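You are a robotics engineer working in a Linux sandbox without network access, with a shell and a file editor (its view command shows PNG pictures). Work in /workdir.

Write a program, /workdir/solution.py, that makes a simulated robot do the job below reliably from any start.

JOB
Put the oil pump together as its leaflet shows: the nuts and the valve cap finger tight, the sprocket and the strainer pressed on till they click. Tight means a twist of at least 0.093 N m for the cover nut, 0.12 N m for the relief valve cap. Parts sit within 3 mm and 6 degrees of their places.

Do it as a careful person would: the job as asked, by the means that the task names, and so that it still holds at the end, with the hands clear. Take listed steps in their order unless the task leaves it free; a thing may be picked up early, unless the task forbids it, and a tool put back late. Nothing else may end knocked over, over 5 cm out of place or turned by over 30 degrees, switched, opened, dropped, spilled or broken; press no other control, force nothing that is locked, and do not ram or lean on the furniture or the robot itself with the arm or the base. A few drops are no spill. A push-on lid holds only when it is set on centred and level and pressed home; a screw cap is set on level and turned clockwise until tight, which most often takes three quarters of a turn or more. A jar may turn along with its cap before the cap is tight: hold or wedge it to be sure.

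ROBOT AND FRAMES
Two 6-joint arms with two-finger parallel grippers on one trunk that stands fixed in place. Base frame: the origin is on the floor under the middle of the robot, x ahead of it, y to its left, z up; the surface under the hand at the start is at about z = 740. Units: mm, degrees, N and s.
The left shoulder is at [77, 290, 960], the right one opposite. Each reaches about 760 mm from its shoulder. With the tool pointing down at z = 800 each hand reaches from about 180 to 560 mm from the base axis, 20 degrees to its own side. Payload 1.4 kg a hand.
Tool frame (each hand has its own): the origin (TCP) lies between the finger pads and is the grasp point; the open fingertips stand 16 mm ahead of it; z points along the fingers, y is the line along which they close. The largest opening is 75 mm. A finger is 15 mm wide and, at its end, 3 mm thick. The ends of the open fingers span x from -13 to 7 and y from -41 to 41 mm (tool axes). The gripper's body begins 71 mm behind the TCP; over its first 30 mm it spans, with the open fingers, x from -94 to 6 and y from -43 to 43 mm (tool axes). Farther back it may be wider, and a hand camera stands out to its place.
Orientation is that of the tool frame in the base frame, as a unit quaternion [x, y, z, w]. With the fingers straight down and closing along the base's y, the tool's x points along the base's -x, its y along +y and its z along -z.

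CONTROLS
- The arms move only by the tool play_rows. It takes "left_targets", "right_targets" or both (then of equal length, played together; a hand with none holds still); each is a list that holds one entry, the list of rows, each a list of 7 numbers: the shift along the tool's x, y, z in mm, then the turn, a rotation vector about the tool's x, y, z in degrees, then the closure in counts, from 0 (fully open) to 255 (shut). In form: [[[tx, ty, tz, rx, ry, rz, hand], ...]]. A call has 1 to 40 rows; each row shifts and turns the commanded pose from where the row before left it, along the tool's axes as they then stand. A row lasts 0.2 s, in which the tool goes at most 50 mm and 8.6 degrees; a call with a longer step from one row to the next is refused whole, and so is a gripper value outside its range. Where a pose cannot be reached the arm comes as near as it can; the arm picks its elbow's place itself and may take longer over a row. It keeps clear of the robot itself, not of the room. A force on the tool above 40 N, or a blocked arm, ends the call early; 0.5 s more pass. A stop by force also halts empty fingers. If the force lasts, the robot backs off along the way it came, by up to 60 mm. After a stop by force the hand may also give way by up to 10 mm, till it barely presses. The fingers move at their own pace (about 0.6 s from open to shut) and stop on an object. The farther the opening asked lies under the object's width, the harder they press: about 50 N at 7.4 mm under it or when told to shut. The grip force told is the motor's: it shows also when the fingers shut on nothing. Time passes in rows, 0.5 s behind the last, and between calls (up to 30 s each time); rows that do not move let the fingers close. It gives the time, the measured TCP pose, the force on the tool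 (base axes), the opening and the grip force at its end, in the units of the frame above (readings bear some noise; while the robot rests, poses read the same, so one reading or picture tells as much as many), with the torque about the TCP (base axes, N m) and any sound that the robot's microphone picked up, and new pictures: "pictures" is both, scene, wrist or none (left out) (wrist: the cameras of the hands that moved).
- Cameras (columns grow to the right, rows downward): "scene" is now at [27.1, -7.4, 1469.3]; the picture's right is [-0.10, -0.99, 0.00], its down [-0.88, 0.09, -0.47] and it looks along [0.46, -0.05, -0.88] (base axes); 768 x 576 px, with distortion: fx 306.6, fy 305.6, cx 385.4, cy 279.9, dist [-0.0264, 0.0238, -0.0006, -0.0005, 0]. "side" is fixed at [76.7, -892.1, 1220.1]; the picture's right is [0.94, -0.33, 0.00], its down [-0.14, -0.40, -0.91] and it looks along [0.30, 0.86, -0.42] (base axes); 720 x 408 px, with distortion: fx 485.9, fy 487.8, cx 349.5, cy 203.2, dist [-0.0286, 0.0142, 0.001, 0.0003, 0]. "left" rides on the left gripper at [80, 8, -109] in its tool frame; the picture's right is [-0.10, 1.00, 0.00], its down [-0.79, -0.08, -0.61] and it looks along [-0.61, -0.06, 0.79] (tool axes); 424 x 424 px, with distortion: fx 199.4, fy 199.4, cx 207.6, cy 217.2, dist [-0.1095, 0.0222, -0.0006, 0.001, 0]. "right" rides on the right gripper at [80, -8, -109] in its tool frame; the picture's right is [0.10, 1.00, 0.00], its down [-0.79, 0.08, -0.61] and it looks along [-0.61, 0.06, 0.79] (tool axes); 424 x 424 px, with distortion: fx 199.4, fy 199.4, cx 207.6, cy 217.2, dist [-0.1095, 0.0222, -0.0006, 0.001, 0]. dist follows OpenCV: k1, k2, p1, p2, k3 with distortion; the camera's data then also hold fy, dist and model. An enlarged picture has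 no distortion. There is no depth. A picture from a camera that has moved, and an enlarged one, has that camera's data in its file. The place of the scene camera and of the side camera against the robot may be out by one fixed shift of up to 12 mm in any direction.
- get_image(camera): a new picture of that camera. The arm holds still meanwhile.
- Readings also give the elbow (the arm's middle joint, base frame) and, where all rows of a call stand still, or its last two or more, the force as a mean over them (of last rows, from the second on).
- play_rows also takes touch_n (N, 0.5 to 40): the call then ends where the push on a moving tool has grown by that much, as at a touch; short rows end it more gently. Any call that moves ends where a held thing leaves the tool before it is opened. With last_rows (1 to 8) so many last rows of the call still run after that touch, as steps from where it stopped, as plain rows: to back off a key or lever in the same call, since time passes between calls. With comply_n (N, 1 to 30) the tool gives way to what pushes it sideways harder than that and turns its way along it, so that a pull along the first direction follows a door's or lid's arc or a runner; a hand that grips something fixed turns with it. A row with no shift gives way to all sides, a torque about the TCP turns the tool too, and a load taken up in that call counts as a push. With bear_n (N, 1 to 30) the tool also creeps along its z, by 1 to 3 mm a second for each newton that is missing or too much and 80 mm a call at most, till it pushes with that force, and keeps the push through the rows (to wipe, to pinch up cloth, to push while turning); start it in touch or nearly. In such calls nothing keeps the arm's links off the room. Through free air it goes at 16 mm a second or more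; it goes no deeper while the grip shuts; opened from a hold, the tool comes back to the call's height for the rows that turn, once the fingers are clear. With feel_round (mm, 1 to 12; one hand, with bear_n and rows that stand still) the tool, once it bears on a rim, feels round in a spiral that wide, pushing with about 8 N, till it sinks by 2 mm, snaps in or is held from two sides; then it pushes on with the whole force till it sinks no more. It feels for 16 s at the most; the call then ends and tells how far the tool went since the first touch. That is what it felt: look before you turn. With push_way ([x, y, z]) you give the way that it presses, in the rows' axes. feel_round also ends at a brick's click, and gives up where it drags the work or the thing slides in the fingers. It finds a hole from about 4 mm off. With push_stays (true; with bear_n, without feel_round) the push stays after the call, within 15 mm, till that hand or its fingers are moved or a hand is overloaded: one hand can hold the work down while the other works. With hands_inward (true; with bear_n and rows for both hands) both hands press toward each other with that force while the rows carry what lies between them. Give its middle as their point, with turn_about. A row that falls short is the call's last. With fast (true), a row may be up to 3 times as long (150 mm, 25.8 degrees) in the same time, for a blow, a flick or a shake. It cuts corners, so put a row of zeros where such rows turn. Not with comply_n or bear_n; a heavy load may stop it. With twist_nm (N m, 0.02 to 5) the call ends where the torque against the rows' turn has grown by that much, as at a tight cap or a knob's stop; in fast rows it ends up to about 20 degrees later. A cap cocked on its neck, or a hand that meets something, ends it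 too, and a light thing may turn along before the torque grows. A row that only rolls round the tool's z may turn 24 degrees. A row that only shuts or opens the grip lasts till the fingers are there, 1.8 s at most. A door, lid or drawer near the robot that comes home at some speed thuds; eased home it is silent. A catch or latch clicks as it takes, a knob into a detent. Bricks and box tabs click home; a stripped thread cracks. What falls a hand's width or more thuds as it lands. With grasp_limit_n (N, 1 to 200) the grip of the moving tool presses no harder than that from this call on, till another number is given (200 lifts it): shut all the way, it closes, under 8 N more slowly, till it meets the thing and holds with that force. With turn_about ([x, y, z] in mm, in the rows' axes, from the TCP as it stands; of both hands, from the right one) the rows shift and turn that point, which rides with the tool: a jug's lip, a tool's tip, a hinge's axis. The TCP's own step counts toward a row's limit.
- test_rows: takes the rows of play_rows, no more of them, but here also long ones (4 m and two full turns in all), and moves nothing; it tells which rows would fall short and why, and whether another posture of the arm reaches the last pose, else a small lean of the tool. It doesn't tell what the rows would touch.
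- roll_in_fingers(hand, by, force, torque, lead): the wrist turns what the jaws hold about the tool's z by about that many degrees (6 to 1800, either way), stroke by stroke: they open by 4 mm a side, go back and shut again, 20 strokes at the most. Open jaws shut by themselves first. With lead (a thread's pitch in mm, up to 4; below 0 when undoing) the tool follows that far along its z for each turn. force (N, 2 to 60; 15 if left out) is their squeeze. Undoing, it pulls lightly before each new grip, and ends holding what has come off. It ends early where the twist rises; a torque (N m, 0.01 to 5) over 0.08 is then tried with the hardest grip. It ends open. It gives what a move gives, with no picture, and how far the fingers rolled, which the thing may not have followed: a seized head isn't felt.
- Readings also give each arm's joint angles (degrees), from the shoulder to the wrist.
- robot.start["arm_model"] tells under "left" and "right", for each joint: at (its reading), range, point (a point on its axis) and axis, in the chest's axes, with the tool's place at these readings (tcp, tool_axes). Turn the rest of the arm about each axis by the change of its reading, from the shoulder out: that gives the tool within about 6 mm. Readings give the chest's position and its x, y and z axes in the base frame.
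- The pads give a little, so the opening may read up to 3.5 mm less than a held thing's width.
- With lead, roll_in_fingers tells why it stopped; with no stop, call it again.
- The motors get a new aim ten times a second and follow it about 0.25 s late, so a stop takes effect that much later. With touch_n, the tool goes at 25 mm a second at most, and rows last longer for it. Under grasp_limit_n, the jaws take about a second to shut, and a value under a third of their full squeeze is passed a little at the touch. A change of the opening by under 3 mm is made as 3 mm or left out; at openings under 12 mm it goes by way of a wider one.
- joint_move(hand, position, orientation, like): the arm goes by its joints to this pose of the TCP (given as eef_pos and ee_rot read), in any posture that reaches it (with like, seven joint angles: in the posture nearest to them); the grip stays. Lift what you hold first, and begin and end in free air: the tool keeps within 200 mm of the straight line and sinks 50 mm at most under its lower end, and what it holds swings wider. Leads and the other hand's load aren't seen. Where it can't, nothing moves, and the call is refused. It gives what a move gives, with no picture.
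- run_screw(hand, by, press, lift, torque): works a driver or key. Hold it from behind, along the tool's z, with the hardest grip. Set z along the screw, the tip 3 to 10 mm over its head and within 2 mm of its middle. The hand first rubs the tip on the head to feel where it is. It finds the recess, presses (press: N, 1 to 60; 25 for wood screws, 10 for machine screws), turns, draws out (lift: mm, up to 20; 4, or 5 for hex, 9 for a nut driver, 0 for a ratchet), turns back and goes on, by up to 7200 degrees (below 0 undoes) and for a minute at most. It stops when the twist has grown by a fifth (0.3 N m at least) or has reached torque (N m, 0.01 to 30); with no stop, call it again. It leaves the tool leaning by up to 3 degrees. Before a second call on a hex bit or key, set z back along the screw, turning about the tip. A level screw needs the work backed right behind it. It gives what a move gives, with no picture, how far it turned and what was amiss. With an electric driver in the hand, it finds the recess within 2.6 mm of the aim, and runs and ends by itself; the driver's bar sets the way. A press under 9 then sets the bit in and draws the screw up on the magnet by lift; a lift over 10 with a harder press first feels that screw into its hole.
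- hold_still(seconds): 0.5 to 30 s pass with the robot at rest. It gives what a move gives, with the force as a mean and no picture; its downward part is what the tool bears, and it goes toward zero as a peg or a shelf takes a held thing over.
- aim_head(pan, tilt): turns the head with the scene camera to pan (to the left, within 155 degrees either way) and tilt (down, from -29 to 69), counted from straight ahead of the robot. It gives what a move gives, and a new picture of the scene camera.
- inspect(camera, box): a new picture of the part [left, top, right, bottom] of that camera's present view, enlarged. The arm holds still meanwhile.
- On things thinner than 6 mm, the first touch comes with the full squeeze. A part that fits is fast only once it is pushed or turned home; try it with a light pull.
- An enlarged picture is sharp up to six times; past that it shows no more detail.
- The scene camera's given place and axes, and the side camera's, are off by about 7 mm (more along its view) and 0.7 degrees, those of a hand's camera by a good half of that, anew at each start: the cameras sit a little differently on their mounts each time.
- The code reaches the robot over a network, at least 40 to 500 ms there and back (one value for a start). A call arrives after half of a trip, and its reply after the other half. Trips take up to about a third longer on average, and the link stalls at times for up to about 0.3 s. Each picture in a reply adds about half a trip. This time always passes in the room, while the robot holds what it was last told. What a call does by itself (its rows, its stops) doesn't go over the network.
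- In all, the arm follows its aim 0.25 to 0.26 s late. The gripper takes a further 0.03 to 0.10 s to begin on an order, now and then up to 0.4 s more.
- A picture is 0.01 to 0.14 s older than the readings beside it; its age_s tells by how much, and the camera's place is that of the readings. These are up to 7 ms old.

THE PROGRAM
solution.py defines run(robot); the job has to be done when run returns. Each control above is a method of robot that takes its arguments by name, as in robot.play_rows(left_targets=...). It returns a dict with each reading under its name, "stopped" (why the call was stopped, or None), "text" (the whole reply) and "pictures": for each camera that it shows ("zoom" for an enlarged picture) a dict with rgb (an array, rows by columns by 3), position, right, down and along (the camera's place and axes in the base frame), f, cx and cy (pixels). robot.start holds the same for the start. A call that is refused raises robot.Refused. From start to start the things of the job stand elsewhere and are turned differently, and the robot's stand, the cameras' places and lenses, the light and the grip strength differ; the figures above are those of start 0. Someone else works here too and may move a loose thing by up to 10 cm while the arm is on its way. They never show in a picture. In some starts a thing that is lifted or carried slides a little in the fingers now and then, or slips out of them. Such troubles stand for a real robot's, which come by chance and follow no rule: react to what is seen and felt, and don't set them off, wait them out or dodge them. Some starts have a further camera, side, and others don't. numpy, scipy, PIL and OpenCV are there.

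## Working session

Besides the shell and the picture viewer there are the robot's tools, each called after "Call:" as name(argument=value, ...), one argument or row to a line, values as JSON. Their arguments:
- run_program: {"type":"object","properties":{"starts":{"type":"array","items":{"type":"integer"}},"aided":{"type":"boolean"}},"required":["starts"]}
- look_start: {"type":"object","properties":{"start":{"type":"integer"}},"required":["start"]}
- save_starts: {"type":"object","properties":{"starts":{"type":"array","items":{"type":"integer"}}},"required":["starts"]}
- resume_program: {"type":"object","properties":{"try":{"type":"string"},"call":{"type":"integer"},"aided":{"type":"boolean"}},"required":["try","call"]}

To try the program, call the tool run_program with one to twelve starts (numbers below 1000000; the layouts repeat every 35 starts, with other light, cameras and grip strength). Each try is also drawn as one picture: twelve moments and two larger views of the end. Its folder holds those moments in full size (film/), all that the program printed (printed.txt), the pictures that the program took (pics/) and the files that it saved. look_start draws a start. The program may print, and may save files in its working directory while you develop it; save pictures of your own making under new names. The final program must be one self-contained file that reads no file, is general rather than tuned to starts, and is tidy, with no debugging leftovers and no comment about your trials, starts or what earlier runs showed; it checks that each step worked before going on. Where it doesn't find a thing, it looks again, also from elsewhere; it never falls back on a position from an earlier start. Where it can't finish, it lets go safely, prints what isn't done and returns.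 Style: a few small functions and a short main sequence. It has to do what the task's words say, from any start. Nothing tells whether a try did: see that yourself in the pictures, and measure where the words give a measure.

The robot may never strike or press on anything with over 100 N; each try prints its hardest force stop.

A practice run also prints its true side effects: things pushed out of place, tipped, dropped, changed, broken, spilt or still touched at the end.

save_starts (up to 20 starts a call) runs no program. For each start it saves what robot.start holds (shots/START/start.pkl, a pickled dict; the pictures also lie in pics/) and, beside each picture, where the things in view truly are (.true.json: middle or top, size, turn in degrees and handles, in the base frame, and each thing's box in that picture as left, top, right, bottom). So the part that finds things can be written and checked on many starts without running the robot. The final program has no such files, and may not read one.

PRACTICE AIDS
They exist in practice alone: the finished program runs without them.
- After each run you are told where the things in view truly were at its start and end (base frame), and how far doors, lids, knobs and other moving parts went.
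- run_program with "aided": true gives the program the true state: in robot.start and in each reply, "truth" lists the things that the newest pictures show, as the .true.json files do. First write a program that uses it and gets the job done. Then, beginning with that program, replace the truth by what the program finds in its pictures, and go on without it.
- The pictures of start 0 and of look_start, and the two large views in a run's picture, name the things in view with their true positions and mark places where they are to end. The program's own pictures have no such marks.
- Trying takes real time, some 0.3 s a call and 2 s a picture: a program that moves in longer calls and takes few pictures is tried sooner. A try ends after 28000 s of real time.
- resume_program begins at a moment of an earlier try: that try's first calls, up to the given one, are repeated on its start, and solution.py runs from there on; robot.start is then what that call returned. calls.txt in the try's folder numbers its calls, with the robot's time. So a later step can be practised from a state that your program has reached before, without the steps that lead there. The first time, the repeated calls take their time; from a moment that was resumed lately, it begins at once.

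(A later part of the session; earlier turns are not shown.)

View /workdir/dev/v.png

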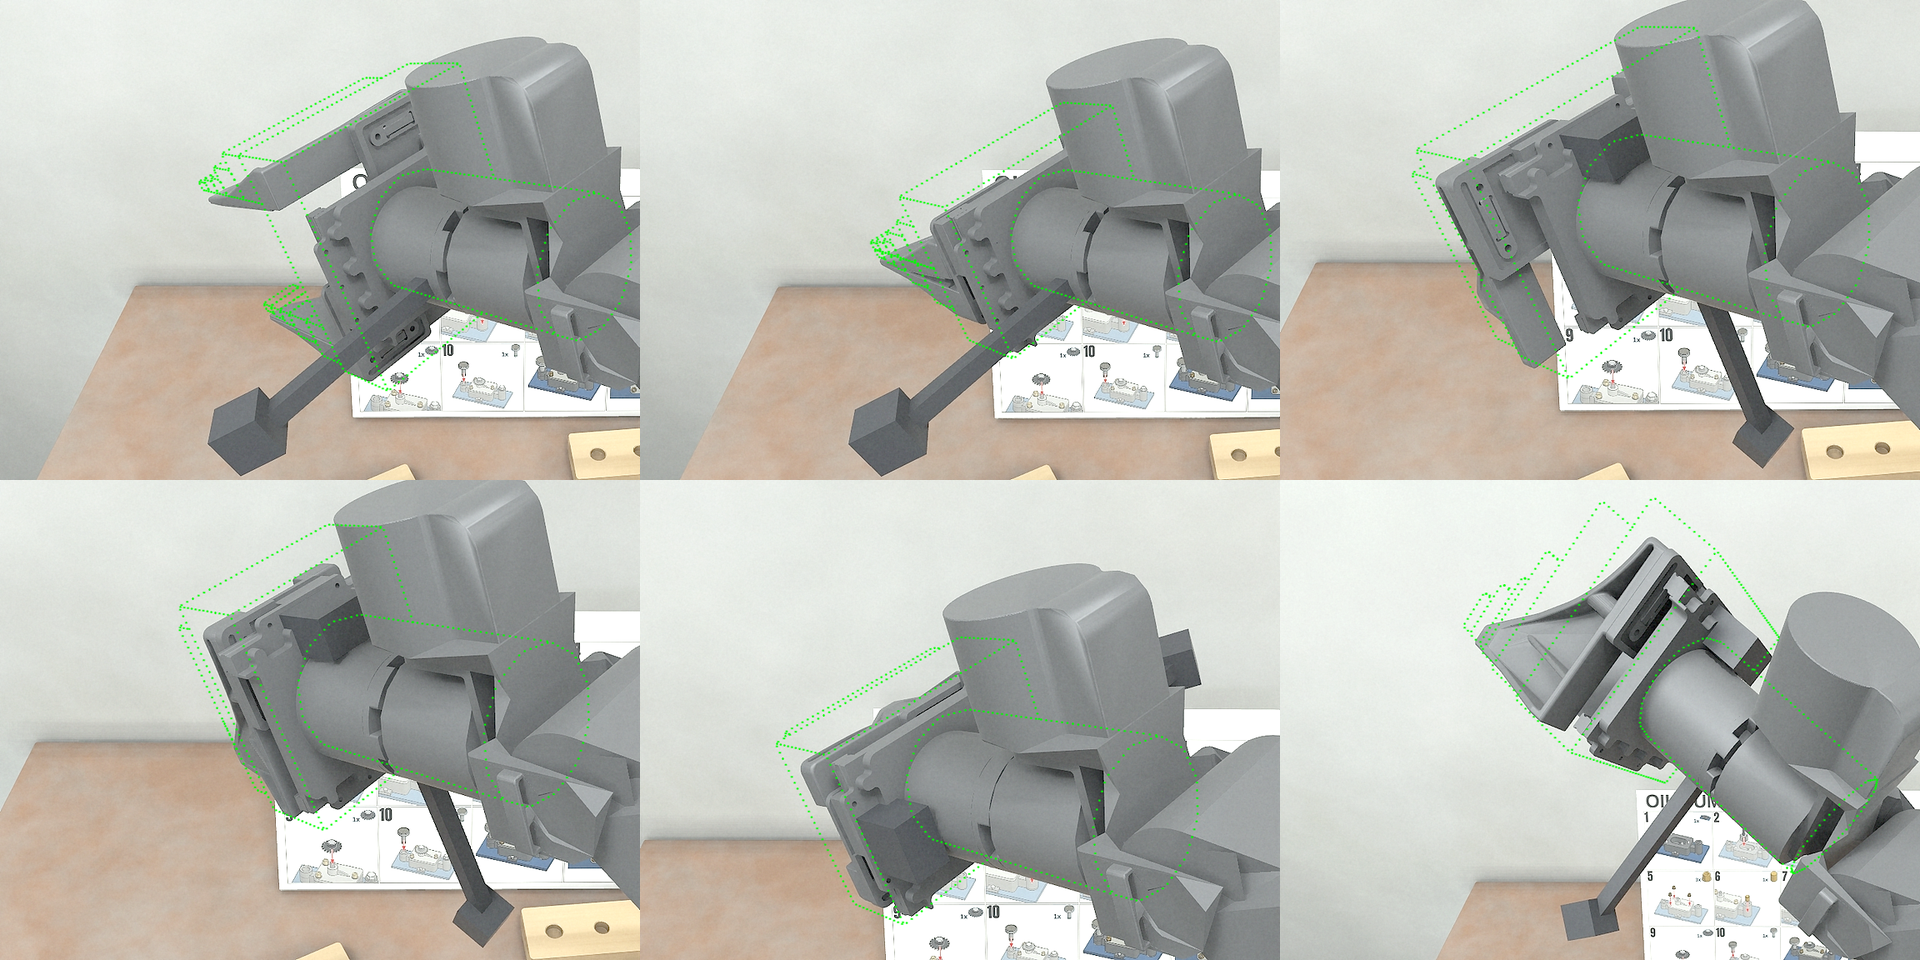

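```bash
cd /workdir; ls; ls src dev runs | head -150; cat src/10_geom.py src/20_shapes.py
```

```text
dev
pics
runs
shots
solution.py
src
start0
dev:
Gbody.pkl
ba0.py
base0.py
build.py
cal1.pkl
cal1.py
cal10.py
cal2.py
cal3.pkl
cal3.py
cal4.py
cal5.pkl
cal5.py
cal6.py
cal7.pkl
cal7.py
cal8.pkl
cal8.py
cal9.py
d_collect.py
d_grip.py
ds.py
fing.pkl
geo2.py
geo_body.py
georef.py
lay.py
lib.py
mont.py
mounts.pkl
parts.pkl
showlog.py
t.py
v.png
v1.png
vis0.py

runs:
003_start0
004_start0
005_start0
005_start13
005_start19
005_start8
006_start12
006_start8
006_start9
007_start2
007_start26
008_start0
008_start1
008_start10
008_start11
008_start12
008_start13
008_start16
008_start28
008_start31
008_start6
008_start8
008_start9
009_start31
010_start31

src:
10_geom.py
20_shapes.py
25_parts.py
30_view.py
40_arm.py
"""Puts the oil pump together in the order of its leaflet.

Every part is found by fitting the edges of its model to camera pictures.  The arms are
calibrated on the pump body first; each grasp and each insertion is then aligned by the
hand's own camera, and checked afterwards.  Units: mm, degrees, N.  Poses are 4x4 frames.
"""
from dataclasses import dataclass, field
from itertools import product

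import cv2
import numpy as np
from numpy.linalg import inv, norm
from scipy.optimize import least_squares
from scipy.spatial.transform import Rotation

TABLE_Z = 740.0
UP = np.array([0.0, 0.0, 1.0])


class Trouble(Exception):
    """A step did not work out; the message says which and how."""


# ---------------------------------------------------------------- frames

def frame(p=(0, 0, 0), turn=(0, 0, 0)):
    """A frame from a place and a rotation vector or matrix."""
    T = np.eye(4)
    T[:3, 3] = p
    T[:3, :3] = turn if np.ndim(turn) == 2 else cv2.Rodrigues(np.radians(np.array(turn, float)))[0]
    return T


def spin(axis, angle):
    """Frames that turn about axis 0, 1 or 2; angle may be an array."""
    a = np.radians(angle)
    T = np.tile(np.eye(4), np.shape(a) + (1, 1))
    i, j = (axis + 1) % 3, (axis + 2) % 3
    T[..., i, i] = T[..., j, j] = np.cos(a)
    T[..., j, i] = np.sin(a)
    T[..., i, j] = -np.sin(a)
    return T


def apply(T, points):
    return np.asarray(points, float) @ T[:3, :3].T + T[:3, 3]


def twist(T):
    """The shift and the rotation vector of a frame, as six numbers."""
    return np.r_[T[:3, 3], Rotation.from_matrix(T[:3, :3]).as_rotvec(degrees=True)]


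def raised(T, height):
    return frame((0, 0, height)) @ T


def turned_about(T, point, turn):
    return frame(point, turn) @ frame(-np.asarray(point)) @ T


def yaw_of(T):
    return np.degrees(np.arctan2(T[1, 0], T[0, 0]))


def tilt_of(T):
    return np.degrees(np.arccos(np.clip(T[2, 2], -1, 1)))


def wrap(angle, period=360):
    return (angle + period / 2) % period - period / 2


def unit(v):
    return v / norm(v, axis=-1, keepdims=True)


# ---------------------------------------------------------------- shapes

def disc(r, x=0, y=0, n=24):
    a = np.arange(n) * 2 * np.pi / n
    return np.c_[x + r * np.cos(a), y + r * np.sin(a)]


def hexagon(across):
    return disc(across / np.sqrt(3), n=6)


def box(x0, x1, y0, y1):
    return np.array([(x1, y1), (x0, y1), (x0, y0), (x1, y0)], float)


def oblong(length, width, r, n=6):
    centres = box(r - length / 2, length / 2 - r, r - width / 2, width / 2 - r)
    quarters = [np.radians(np.linspace(0, 90, n) + 90 * k) for k in range(4)]
    return np.vstack([c + r * np.c_[np.cos(a), np.sin(a)] for c, a in zip(centres, quarters)])


def toothed(count, flank):
    """A wheel's outline; flank lists (radius, half width) from a tooth's root to its tip."""
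    tooth = np.array([(r, -w) for r, w in flank] + flank[::-1])
    return np.vstack([tooth @ spin(2, 360 * k / count)[:2, :2].T for k in range(count)])


@dataclass
class Prism:
    """An outline with holes between two heights.  top, foot and mouth give the chamfers
    at the outline's ends and the holes' upper ends; None leaves that edge out."""
    z0: float
    z1: float
    outline: np.ndarray
    top: float = 0
    foot: float = 0
    holes: tuple = ()
    mouth: float = 0

    def __post_init__(self):
        loops = [self.outline] + [hole[::-1] for hole in self.holes]
        self.loops = [loop[norm(loop - np.roll(loop, 1, 0), axis=1) > 0.05] for loop in loops]
        self.sides = np.vstack([np.c_[loop, np.roll(loop, -1, 0) - loop] for loop in self.loops])

    def blocks(self, points, eye):
        """Which of the points this prism hides from the eye."""
        ray = eye - points
        ends = (np.array([[self.z0 + 0.05], [self.z1 - 0.05]]) - points[:, 2]) / (ray[:, 2] + 1e-9)
        near, far = np.maximum(ends.min(0), 0), np.minimum(ends.max(0), 1)
        k = np.flatnonzero(near < far)
        x, y, dx, dy = self.sides.T
        x, y, rx, ry = x - points[k, :1], y - points[k, 1:2], ray[k, :1], ray[k, 1:2]
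        det = rx * dy - ry * dx + 1e-12
        along_side, along_ray = (x * ry - y * rx) / det, (x * dy - y * dx) / det
        crossed = (along_side >= 0) & (along_side < 1)
        before = (crossed & (along_ray < near[k, None])).sum(1)
        hidden = np.zeros(len(points), bool)
        hidden[k] = (before % 2 == 1) | ((crossed & (along_ray < far[k, None])).sum(1) > before)
        return hidden

    def edges(self):
        """Yields start, end, the step off the solid, both faces' normals, and whether the edge is smooth."""
        for k, loop in enumerate(self.loops):
            top, foot = (self.mouth, None if self.foot is None else 0) if k else (self.top, self.foot)
            loop = np.c_[loop, np.zeros(len(loop))]
            normal = np.cross(unit(np.roll(loop, -1, 0) - loop), UP)
            before = np.roll(normal, 1, 0)
            bend = (normal * before).sum(1)
            mitre = (normal + before) / (1 + bend[:, None])
            for z, chamfer, way in ((self.z1, top, UP), (self.z0, foot, -UP)):
                if chamfer is not None:
                    ring = loop - mitre * chamfer + z * UP
                    for a, b, n in zip(ring, np.roll(ring, -1, 0), normal):
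                        yield a, b, n * (chamfer + 0.1), way, n + way * (chamfer > 0), False
                if chamfer:
                    ring = loop + z * UP - way * chamfer
                    for a, b, n in zip(ring, np.roll(ring, -1, 0), normal):
                        yield a, b, n * 0.1 + way * chamfer, n, n + way, False
            for p, m, n0, n1, smooth in zip(loop, mitre, before, normal, bend > 0.6):
                yield p + (self.z0 + (foot or 0)) * UP, p + (self.z1 - (top or 0)) * UP, m * 0.1, n0, n1, smooth


def blocked(prisms, T, points, eye):
    """Which points are hidden from the eye by prisms that stand at T."""
    points, eye = apply(inv(T), points), apply(inv(T), eye)
    return np.any([prism.blocks(points, eye) for prism in prisms], axis=0)


class Shape:
    """Prisms and loose wires, with points spread along their edges."""

    def __init__(self, prisms=(), wires=(), step=1.5):
        self.prisms = list(prisms)
        edges = [edge for prism in prisms for edge in prism.edges()]
        edges += [(a, b, *np.zeros((3, 3)), False) for wire in wires for a, b in zip(wire, wire[1:])]
        start, end, off, *faces, smooth = (np.array(column) for column in zip(*edges))
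        counts = np.maximum(1, np.round(norm(end - start, axis=1) / step)).astype(int)
        edge = np.repeat(np.arange(len(edges)), counts)
        part = np.concatenate([(np.arange(n) + 0.5) / n for n in counts])
        self.points = start[edge] + part[:, None] * (end - start)[edge]
        self.tangents, self.off, self.smooth = unit(end - start)[edge], off[edge], smooth[edge]
        self.faces = np.array(faces)[:, edge]
        self.middle = (self.points.min(0) + self.points.max(0)) / 2
        self.size = 2 * norm(self.points - self.middle, axis=1).max()

    def seen(self, T, eye, most=None):
        """Indices of the edge points that show from the eye when the shape stands at T."""
        eye = apply(inv(T), eye)
        facing = ((eye - self.points) * self.faces).sum(2)
        k = np.flatnonzero((facing.max(0) >= 0) & ~(self.smooth & (facing.min(0) > 0)))
        if most and len(k) > most:
            k = k[np.linspace(0, len(k) - 1, most).astype(int)]
        for prism in self.prisms:
            k = k[~prism.blocks(self.points[k] + self.off[k], eye)]
        return k
```

```bash
cd /workdir; cat src/25_parts.py src/30_view.py
```

```text
# ---------------------------------------------------------------- the pump and its parts

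STUDS = ((47, 0), (-46, 30), (-46, -30))
DRIVE_X, IDLER_X, VALVE_X, SOCKET_X = -16, 16, 94, -92
FLOOR_Z, DECK_Z, STUD_Z, VALVE_Z, SOCKET_Z = 26.3, 51.0, 68.2, 72.0, 52.0
CASING = oblong(116, 84, 10)
TEETH = toothed(8, [(10.5, 2.4), (16.1, 2.65), (19.8, 0.92)])


@dataclass(eq=False)
class Kind:
    """A kind of thing.  Its shape repeats every period degrees about z (0: round).  The fingers
    close on grip = (x, z, width), at multiples of flats degrees (0: anywhere), with squeeze N."""
    name: str
    shape: Shape
    period: float = 360
    grip: tuple = None
    flats: float = 0
    squeeze: float = 200

    def variants(self, T, count=6):
        """The frame, turned about its z in steps that cover the shape's period."""
        return list(T @ spin(2, np.arange(count) * self.period / count)) if 0 < self.period < 180 else [T]


BODY = Kind("pump body", Shape([
    Prism(0, 11.2, box(-124.85, 124.85, -59.85, 59.85), foot=None),
    Prism(11.2, FLOOR_Z, CASING, top=None),
    Prism(FLOOR_Z, DECK_Z, CASING, foot=None, holes=[oblong(73, 41, 20.5, 9)]),
    Prism(FLOOR_Z, 51.3, disc(4.7, IDLER_X, n=16), top=0.8),
    Prism(11.2, VALVE_Z, disc(16.9, VALVE_X, n=32), holes=[disc(8.2, VALVE_X)], mouth=1.55),
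    Prism(11.2, SOCKET_Z, disc(16.9, SOCKET_X, n=32), holes=[disc(9.2, SOCKET_X)], mouth=1.55),
    *(Prism(DECK_Z, STUD_Z, disc(3.9, *stud, n=16), top=0.8, foot=None) for stud in STUDS)], step=2))
DRIVE = Kind("drive gear", Shape([
    Prism(0, 10.4, disc(5.9), top=None, foot=1), Prism(10.4, 35.4, TEETH),
    Prism(35.4, 84.9, disc(6), top=1.5)]), 45, (0, 70, 12))
IDLER = Kind("idler gear", Shape([Prism(0, 25, TEETH, holes=[disc(5.35)], mouth=1.2)]), 45, (0, 19, 39), 45)
COVER = Kind("cover", Shape([
    Prism(0.6, 7.9, CASING, holes=[disc(4.7, *stud) for stud in STUDS]),
    Prism(7.9, 30, disc(13.8, DRIVE_X), holes=[disc(6.4, DRIVE_X)])], step=2), 360, (DRIVE_X, 21, 27.6))
NUT = Kind("nut", Shape([
    Prism(0.9, 2.5, disc(8.15), top=0.4),
    Prism(2.5, 12.7, hexagon(12), holes=[disc(3.95)])], step=0.8), 60, (0, 8.5, 12), 60)
PLUNGER = Kind("plunger", Shape([Prism(0, 22, disc(7.85), top=0.55, foot=2)], step=0.8), 0, (0, 16, 15.7))
SPRING = Kind("spring", Shape([Prism(0.7, 27, disc(7), holes=[disc(4.85)])], step=1), 0, (0, 20, 14), squeeze=15)
CAP = Kind("valve cap", Shape([
    Prism(0, 6.3, disc(7.9), top=None, foot=1), Prism(6.3, 8.4, disc(13.5)),
    Prism(8.4, 19.3, hexagon(21.9), top=1)], step=1), 60, (0, 14.5, 22), 60)
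SPROCKET = Kind("sprocket", Shape([
    Prism(0.6, 5.45, toothed(18, [(21.8, 2.8), (26, 0.73)])), Prism(5.45, 15.8, disc(11.5), top=None),
    Prism(15.8, 19.5, disc(11.5), top=1.8)]), 20, (0, 13, 23))
STRAINER = Kind("strainer", Shape([
    Prism(0, 6.4, disc(8.8), foot=1.2), Prism(6.4, 9.7, disc(8.8), foot=None),
    Prism(9.7, 50, disc(8.8), foot=None), Prism(55.6, 68, disc(24, n=36), top=1.6)]), 0, (0, 61.5, 48))
GEAR_BOARD = Kind("gear board", Shape([Prism(0, 18, oblong(224, 80, 3, 3))], step=4), 180)
VALVE_BOARD = Kind("valve board", Shape([Prism(0, 24, oblong(230, 64, 3, 3))], step=4), 180)


@dataclass(eq=False)
class Thing:
    kind: Kind
    pose: np.ndarray
    fitted: bool = False

    @property
    def middle(self):
        return apply(self.pose, self.kind.shape.middle)

    @property
    def solid(self):
        return self.kind.shape.prisms, self.pose


# ---------------------------------------------------------------- pictures

class View:
    """A picture, its camera's frame and the solids, as (prisms, frame), that stand in the way."""

    def __init__(self, picture, camera=None, screens=()):
        self.rgb = picture["rgb"]
        axes = np.c_[picture["right"], picture["down"], picture["along"]]
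        given = frame(picture["position"], Rotation.from_matrix(axes).as_matrix())
        self.camera = given if camera is None else camera
        self.focal = np.array([picture["f"], picture.get("fy", picture["f"])])
        self.centre = np.array([picture["cx"], picture["cy"]])
        self.dist = picture.get("dist")
        self.extent = np.array(self.rgb.shape[1::-1])
        self.screens = list(screens)
        level = cv2.GaussianBlur(self.rgb.astype(np.float32), (0, 0), 0.8)
        self.light = cv2.GaussianBlur(level, (0, 0), 2) + 20
        self.slope = [cv2.Sobel(level, cv2.CV_32F, *order) / 8 for order in ((1, 0), (0, 1))]
        self.maps = {}

    @property
    def eye(self):
        return self.camera[:3, 3]

    def pixels(self, points):
        local = (np.asarray(points) - self.eye) @ self.camera[:3, :3]
        flat = local[..., :2] / np.maximum(local[..., 2:], 1)
        if self.dist is not None:
            square = np.minimum((flat ** 2).sum(-1, keepdims=True), 3)
            flat = flat * (1 + self.dist[0] * square + self.dist[1] * square ** 2)
        return flat * self.focal + self.centre

    def rays(self, pixels):
        flat = bent = (np.asarray(pixels) - self.centre) / self.focal
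        for _ in range(0 if self.dist is None else 6):
            square = (flat ** 2).sum(-1, keepdims=True)
            flat = bent / (1 + self.dist[0] * square + self.dist[1] * square ** 2)
        return unit(np.concatenate([flat, np.ones_like(flat[..., :1])], -1) @ self.camera[:3, :3].T)

    def on_level(self, pixels, z):
        rays = self.rays(pixels)
        return self.eye + rays * (z - self.eye[2]) / np.minimum(rays[..., 2:], -1e-3)

    def scale(self, point):
        """Pixels per millimetre at a point."""
        return self.focal[0] / max((point - self.eye) @ self.camera[:3, 2], 1)

    def inside(self, pixels, border=3):
        return ((pixels >= border) & (pixels < self.extent - border)).all(-1)

    def trace(self, shape, T, most=900):
        """The shape's edge points in sight: their model places, pixels and normals in the picture."""
        k = shape.seen(T, self.eye, most)
        points = apply(T, shape.points[k])
        pixels = self.pixels(points)
        shown = self.inside(pixels)
        for prisms, stand in self.screens:
            shown[shown] = ~blocked(prisms, stand, points[shown], self.eye)
        k, points, pixels = k[shown], points[shown], pixels[shown]
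        along = self.pixels(points + 0.1 * shape.tangents[k] @ T[:3, :3].T) - pixels
        return shape.points[k], pixels, unit(along[:, ::-1] * (1, -1) + 1e-12)

    def edges_near(self, pixels, normals, reach):
        """For each pixel, the offset along its normal to the likeliest edge, and that edge's strength."""
        steps = np.arange(-np.ceil(2 * reach) - 1, np.ceil(2 * reach) + 2) / 2
        lines = (pixels[:, None] + steps[:, None] * normals[:, None]).astype(np.float32)
        light = cv2.remap(self.light, lines, None, cv2.INTER_NEAREST, borderMode=cv2.BORDER_REPLICATE)
        gx, gy = (cv2.remap(slope, lines, None, cv2.INTER_CUBIC) / light.mean(1, keepdims=True) for slope in self.slope)
        nx, ny = normals.T.astype(np.float32)[:, :, None, None]
        across, along = norm(gx * nx + gy * ny, axis=2), norm(gx * ny - gy * nx, axis=2)
        left, mid, right = across[:, :-2], across[:, 1:-1], across[:, 2:]
        strength = edginess(mid, along[:, 1:-1]) * ((mid >= left) & (mid > right))
        best = np.arange(len(pixels)), (strength / (1 + (1.5 * steps[1:-1] / reach) ** 2)).argmax(1)
        bulge = np.minimum(left[best] - 2 * mid[best] + right[best], -1e-9)
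        return steps[1:-1][best[1]] + np.clip((left[best] - right[best]) / bulge / 4, -0.5, 0.5), strength[best]

    def edge_maps(self, shrink):
        """Widened edge strength for eight directions, at a reduced size."""
        if shrink not in self.maps:
            gx, gy = (cv2.resize(slope / self.light, None, fx=1 / shrink, fy=1 / shrink, interpolation=cv2.INTER_AREA)
                      * np.float32(np.sqrt(shrink)) for slope in self.slope)
            parts = [norm(gx * np.float32(np.cos(a)) + gy * np.float32(np.sin(a)), axis=2)
                     for a in np.arange(8) * np.pi / 8]
            maps = [edginess(parts[k], parts[(k + 4) % 8]) for k in range(8)]
            self.maps[shrink] = [cv2.GaussianBlur(cv2.dilate(m, np.ones((2, 2))), (0, 0), 0.8) for m in maps]
        return self.maps[shrink]

    def slide(self, shape, T, reach, level=True):
        """Slides the shape over the picture by up to reach mm to where it meets the most edges.
        Returns (score, frame); it keeps its height if level, else it swings about the camera."""
        middle = apply(T, shape.middle)
        scale = self.scale(middle)
        shrink = int(np.clip(round(min(scale * shape.size / 45, 4)), 1, 4))
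        _, pixels, normals = self.trace(shape, T, 220)
        if len(pixels) < 12:
            return 0.0, T
        maps, r = self.edge_maps(shrink), int(reach * scale / shrink) + 1
        height, width = maps[0].shape
        votes = np.zeros((2 * r + 1, 2 * r + 1), np.float32)
        ways = np.round(np.arctan2(normals[:, 1], normals[:, 0]) * 8 / np.pi).astype(int) % 8
        for (x, y), way in zip(((pixels + 0.5) / shrink + 0.5).astype(int).tolist(), ways.tolist()):
            x0, x1, y0, y1 = max(x - r, 0), min(x + r + 1, width), max(y - r, 0), min(y + r + 1, height)
            votes[y0 - y + r:y1 - y + r, x0 - x + r:x1 - x + r] += maps[way][y0:y1, x0:x1]
        shift = (np.array(np.unravel_index(votes.argmax(), votes.shape))[::-1] - r) * shrink
        target = self.pixels(middle) + shift
        ray = self.rays(target)
        if level and ray[2] < -0.35:
            T = frame(self.on_level(target, middle[2]) - middle) @ T
        else:
            T = turned_about(T, self.eye, np.degrees(np.cross(unit(middle - self.eye), ray)))
        return float(votes.max() / len(pixels)), T

    def fit(self, shape, T, slack, axes=np.eye(3), reach=5.0, prior=None):
        """Draws the shape's edges onto the picture's.  slack is how far the shape may stray from
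        the prior (or T) along and about the axes.  Returns (share of edges found, frame)."""
        prior = T if prior is None else prior
        pivot = frame(apply(prior, shape.middle), axes)
        stray = twist(inv(pivot) @ T @ inv(prior) @ pivot)
        stiffness = 1 / np.square(slack)
        score = 0.0
        for reach in np.maximum(reach * np.array([1, 0.8, 0.6, 0.45, 0.35, 0.25, 0]), 1.5):
            model, pixels, normals = self.trace(shape, T)
            if len(model) < 12:
                return 0.0, T
            offsets, strength = self.edges_near(pixels, normals, reach)

            def misses(x):
                moved = pivot @ frame(x[:3], x[3:]) @ inv(pivot) @ prior
                return ((self.pixels(apply(moved, model)) - pixels) * normals).sum(1) - offsets

            miss = misses(stray)
            slopes = np.stack([misses(stray + 0.01 * e) - miss for e in np.eye(6)], 1) / 0.01
            for _ in range(3):
                weight = strength / (1 + (miss / (0.4 * reach)) ** 2) ** 1.5 * min(1, 150 / len(miss))
                weighted = slopes.T * weight / (reach / 2) ** 2
                step = -np.linalg.solve(weighted @ slopes + np.diag(stiffness), weighted @ miss + stiffness * stray)
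                stray, miss = stray + step, miss + slopes @ step
            T = pivot @ frame(stray[:3], stray[3:]) @ inv(pivot) @ prior
            score = float(np.mean(strength * (abs(miss) < 1)))
        return score, T

    def locate(self, shape, guesses, reach, slack, axes=np.eye(3), level=True, keep=3):
        """The best fit, as (score, frame), that grows out of one of the guessed frames."""
        slid = sorted((self.slide(shape, T, reach, level) for T in guesses), key=lambda found: -found[0])
        return max((self.fit(shape, T, slack, axes) for _, T in slid[:keep]), key=lambda found: found[0])


def edginess(across, along):
    """Edge strength, 0 to 1, from the picture's slope across an edge and along it."""
    strength = np.maximum(across - 1.5 * along, 0)
    return strength / (strength + 0.02)
```

```bash
cd /workdir; cat src/40_arm.py dev/build.py dev/ds.py dev/d_collect.py dev/d_grip.py dev/mont.py
```

```text
# ---------------------------------------------------------------- arms

LINKS = [(2, (20, 0, 0)), (1, (0, 0, 264)), (1, (-60, 0, 245)), (1, (0, 0, 74)), (0, (0, 0, 0)), (2, (44, 0, 166.3))]
LOWEST, HIGHEST = np.array([-140, -80, 28, -86, -84, -114]), np.array([140, 112, 168, 86, 84, 114])
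FRICTION = np.array([0.22, 0.4, 0.42, 0.35, 0.3, 0.3])


def forward(q):
    """The tool's frame, from the arm's foot, at these joint angles."""
    T = np.eye(4)
    for angle, (axis, link) in zip(np.moveaxis(np.asarray(q, float), -1, 0), LINKS):
        T = T @ spin(axis, angle) @ frame(link)
    return T


def backward(T):
    """The joint angles that give these tool frames; NaN where they are out of reach."""
    wrist = T[..., :3, 3] - T[..., :3, :3] @ LINKS[5][1]
    yaw = np.degrees(np.arctan2(wrist[..., 1], wrist[..., 0]))
    M = spin(2, -yaw) @ T
    pitch = np.arctan2(M[..., 0, 2], M[..., 2, 2]) % (2 * np.pi)
    sway, roll = -np.arcsin(M[..., 1, 2].clip(-1, 1)), np.arctan2(M[..., 1, 0], M[..., 1, 1])
    x = np.hypot(wrist[..., 0], wrist[..., 1]) - 20 - 74 * np.sin(pitch)
    z = wrist[..., 2] - 74 * np.cos(pitch)
    upper, fore = 264, np.hypot(60, 245)
    cosine = (x * x + z * z - upper ** 2 - fore ** 2) / (2 * upper * fore)
    bend = np.arccos(np.where(abs(cosine) <= 1, cosine, np.nan))
    shoulder = np.arctan2(x, z) - np.arctan2(fore * np.sin(bend), upper + fore * np.cos(bend))
    elbow = bend + np.arctan2(60, 245)
    return np.stack([yaw, *np.degrees([shoulder, elbow, pitch - shoulder - elbow, sway, roll])], -1)


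def leeway(q):
    """How many degrees the joints keep from their limits; negative or NaN beyond them."""
    return np.minimum(q - LOWEST, HIGHEST - q).min(-1)


def gripper(width):
    """The hand as prisms in the tool frame, at an opening."""
    steps = [(8, 16, -14, 5), (-2, 8, -24, 7), (-12, -2, -34, 9), (-30, -12, -52, 16), (-52, -30, -85, 25)]
    fingers = [Prism(z0, z1, box(back, 7, *sorted((s * width / 2, s * (width / 2 + thick)))))
               for z0, z1, back, thick in steps for s in (1, -1)]
    half = max(43, width / 2 + 27)
    return fingers + [Prism(-92, -52, box(-100, 9, -half, half)), Prism(-200, -92, disc(31, -44, n=12))]


import sys,glob
main=sys.argv[1] if len(sys.argv)>1 else None
fs=[f for f in sorted(glob.glob('/workdir/src/[0-8]*.py'))]
lib=''.join(open(f).read() for f in fs)
open('/workdir/dev/lib.py','w').write(lib)
if main!='lib':
    src=lib+(open('/workdir/src/90_main.py').read() if glob.glob('/workdir/src/90_main.py') else '')
    if main: src+=''.join('\n'+open('/workdir/dev/'+m).read() for m in sys.argv[1:])
    compile(src,'solution.py','exec'); open('/workdir/solution.py','w').write(src)
import sys,pickle,cv2,glob,numpy as np
sys.path.insert(0,'/workdir/dev')
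from mont import mont
def paths(): return {int(p.split('start')[1].split('/')[0]):p for p in sorted(glob.glob('/workdir/runs/00[78]_start*/log.pkl'))}
def load(p,tags=None):
    if isinstance(p,int): p=paths()[p]
    L=[e for e in pickle.load(open(p,'rb')) if not tags or e['tag'] in tags]
    for e in L:
        if 'pic' in e and e['pic']['rgb'].ndim<3: e['pic']['rgb']=cv2.imdecode(e['pic']['rgb'],1)
    return L
import pickle
def run(robot):
    LOG=[]
    def keep(pic): return {**pic,'rgb':cv2.imencode('.png',pic['rgb'])[1]}
    class A:
        def __init__(s,name):
            s.name=name;s.side=1 if name=='left' else -1;s.foot=frame((60,300*s.side,960));s.note(robot.start);s.cmd=s.q.copy();s.g=0
        def note(s,r):
            s.q=backward(inv(s.foot)@frame(r[s.name+'_eef_pos'],Rotation.from_quat(r[s.name+'_ee_rot']).as_matrix()));s.w=r[s.name+'_grip_width']
        def go(s,q):
            n=1
            while True:
                T=forward(np.linspace(s.cmd,q,n+1));rows=np.array([twist(inv(a)@b) for a,b in zip(T,T[1:])])
                if norm(rows[:,:3],axis=1).max()<48 and norm(rows[:,3:],axis=1).max()<8.4: break
                n+=1
            rows=[[*map(float,r),s.g] for r in rows]+[[0]*6+[s.g]]
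            for i in range(0,len(rows),40):
                r=robot.play_rows(**{s.name+'_targets':[rows[i:i+40]]})
                if r['stopped']: print('stopped',r['stopped'])
            s.cmd=np.array(q,float);s.note(r)
        def cam(s): return s.foot@forward(s.q)@s.mount()
        def mount(s): return frame((80.1,7.85*s.side,-109.2),Rotation.from_matrix(np.c_[(-.0976*s.side,.9952,0),(-.787,-.0772*s.side,-.612),(-.609,-.0597*s.side,.791)]).as_matrix())
        def zoom(s,tag,P,w,**k):
            v=View(robot.start['pictures'][s.name],s.cam());c=np.clip(v.pixels(np.array(P,float)),w/2,424-w/2)
            r=robot.inspect(camera=s.name,box=[float(x) for x in (*(c-w/2),*(c+w/2))])
            LOG.append(dict(tag=tag,hand=s.name,q=s.q.copy(),cmd=s.cmd.copy(),w=s.w,pic=keep(r['pictures']['zoom']),**k))
        def park(s): s.go([40*s.side,-22,112,86,0,0])
    arms=[A('left'),A('right')]
    for a in arms: a.park()
    r=robot.aim_head(pan=0,tilt=60);base=View(r['pictures']['scene'])
    TT={(t['name'],*t['centre']):t for t in robot.start['truth']+r['truth'] if 'size' in t}
    TT=list(TT.values())
    LOG.append(dict(tag='base',pic=keep(r['pictures']['scene']),truth=TT))
    def szoom(tag,P,f,**k):
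        size=base.extent*base.focal[0]/f;c=np.clip(base.pixels(np.array(P,float)),size/2,base.extent-size/2)
        r=robot.inspect(camera='scene',box=[float(np.clip(x,0,m)) for x,m in zip((*(c-size/2),*(c+size/2)),(768,576)*2)])
        LOG.append(dict(tag=tag,pic=keep(r['pictures']['zoom']),**k))
    for x in (300,600):
        for y in (-660,-330,0,330,600): szoom('tile',(x,y,750),1300)
    body=[t for t in TT if t['name']=='oil pump body'][0];B=np.array(body['centre'])
    szoom('sbody',B,1800)
    rng=np.random.default_rng(int(B[0]))
    for a in arms:
        home=np.array([-10*a.side,15,90,75,0,0]);a.go(home)
        a.zoom('fing',apply(a.foot@forward(a.q),(0,0,5)),140)
        def views(P,n,dist,zmin,rollx):
            N=4000
            R=spin(2,rng.uniform(-180,180,N))@spin(1,180-rng.uniform(-30,40,N))@spin(0,rng.uniform(-rollx,rollx,N))
            ax=R[:,:3,:3]@unit(np.array([-.42,0,.9]));d=rng.uniform(*dist,N)
            cam=P-ax*d[:,None];R[:,:3,3]=cam-R[:,:3,:3]@[80,0,-109]
            q=backward(inv(a.foot)@R);p=R[:,:3,3]
            ok=(leeway(q)>3)&(p[:,2]>zmin)&((p+R[:,:3,:3]@[-100,0,-100])[:,0]<620)&(p[:,0]<600)&(cam[:,2]>zmin)&(np.minimum(p[:,0],cam[:,0])>200)&(abs(p[:,1])<480)
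            q=q[ok];d=d[ok]
            if not len(q): return []
            out=[q[d.argmin()]]
            while len(out)<n: out.append(q[(np.min([norm((q-o)*[2,2,2,1,1,.6],axis=1) for o in out],0)-.3*d).argmax()])
            return sorted(out,key=lambda q:q[5])
        for q in views(B,7,(240,420),875,20):
            a.go(q);a.zoom('body',B,float(np.clip(270*200/norm(B-a.cam()[:3,3]),130,240)))
        mine=[t for t in TT if t['centre'][1]*a.side>0 and t['name'] not in('oil pump body','oil pump leaflet')]
        mine=[t for t in mine if t['tilt'] and 'strainer' not in t['name']]+[mine[i] for i in rng.permutation(len(mine))[:3]]
        for t in mine:
            P=np.array(t['centre'])
            for q in views(P,2,(170,300),845,0):
                a.go(home);a.go(q);a.zoom('part',P,float(np.clip((max(t['size'])*1.3+50)*200/norm(P-a.cam()[:3,3]),71,300)),thing=t)
        a.go(home);a.park()
    pickle.dump(LOG,open('log.pkl','wb'))
import pickle
def run(robot):
    LOG=[]
    foot=frame((60,-300,960))
    def Q(r,n='right'): return backward(inv(frame((60,300 if n=='left' else -300,960)))@frame(r[n+'_eef_pos'],Rotation.from_quat(r[n+'_ee_rot']).as_matrix()))
    cmd={n:Q(robot.start,n) for n in('left','right')}
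    def go(n,q,g=0,still=2):
        k=int(max(abs(q-cmd[n]).max()/2.5,3));u=np.linspace(0,1,k+1);u=u*u*(3-2*u)
        T=forward(cmd[n]+u[:,None]*(q-cmd[n]));rows=[[*map(float,twist(inv(a)@b)),g] for a,b in zip(T,T[1:])]+[[0]*6+[g]]*still
        for i in range(0,len(rows),40): r=robot.play_rows(**{n+'_targets':[rows[i:i+40]]})
        cmd[n]=np.array(q,float);print(n,np.round(q),np.round(Q(r,n)-q,2),r[n+'_joint angles'],r[n+'_grip_width'],r['stopped']);return r
    go('left',np.array([40,-22,112,86,0,0.]))
    r=robot.aim_head(pan=0,tilt=45);base=View(r['pictures']['scene'])
    for q,g in [([50,10,75,20,0,90],0),([50,10,75,20,0,90],255),([50,10,75,20,0,0],0),([50,10,75,20,0,0],170),([50,10,75,20,0,-90],170),([50,10,75,-20,0,45],100)]:
        r=go('right',np.array(q,float),g,4);T=foot@forward(Q(r));c=base.pixels(apply(T,(-10,0,-50)));w=250*base.scale(T[:3,3]);size=np.array([w*4/3,w]);c=np.clip(c,size/2,base.extent-size/2)
        z=robot.inspect(camera='scene',box=[float(x) for x in(*(c-size/2),*(c+size/2))])
        LOG.append(dict(T=T,w=r['right_grip_width'],pic=z['pictures']['zoom']))
    go('right',np.array([0,20,70,70,0,0.]))
    for e in (50,40,30,24,20,16,12): go('right',np.array([0,40,e,40,0,0.]))
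    go('right',np.array([0,20,70,70,0,0.]))
    pickle.dump(LOG,open('log.pkl','wb'))
import sys
from PIL import Image, ImageDraw
def mont(paths, cols, out, size=None, labels=None, crop=None):
    ims=[Image.open(p).convert('RGB') if isinstance(p,str) else (Image.fromarray(p) if not isinstance(p,Image.Image) else p) for p in paths]
    if crop: ims=[i.crop(crop) for i in ims]
    if size: ims=[i.resize(size,Image.LANCZOS) for i in ims]
    w=max(i.width for i in ims);h=max(i.height for i in ims)
    rows=(len(ims)+cols-1)//cols
    W=Image.new('RGB',(w*cols,h*rows))
    for k,i in enumerate(ims):
        W.paste(i,(k%cols*w,k//cols*h))
        if labels: ImageDraw.Draw(W).text((k%cols*w+3,k//cols*h+3),str(labels[k]),fill=(255,255,0))
    W.save(out)
if __name__=='__main__':
    cols=int(sys.argv[1]); sz=None if sys.argv[2]=='-' else tuple(map(int,sys.argv[2].split('x')))
    mont(sys.argv[3:],cols,'/workdir/dev/v.png',sz,[p.split('/')[-1] for p in sys.argv[3:]])
```

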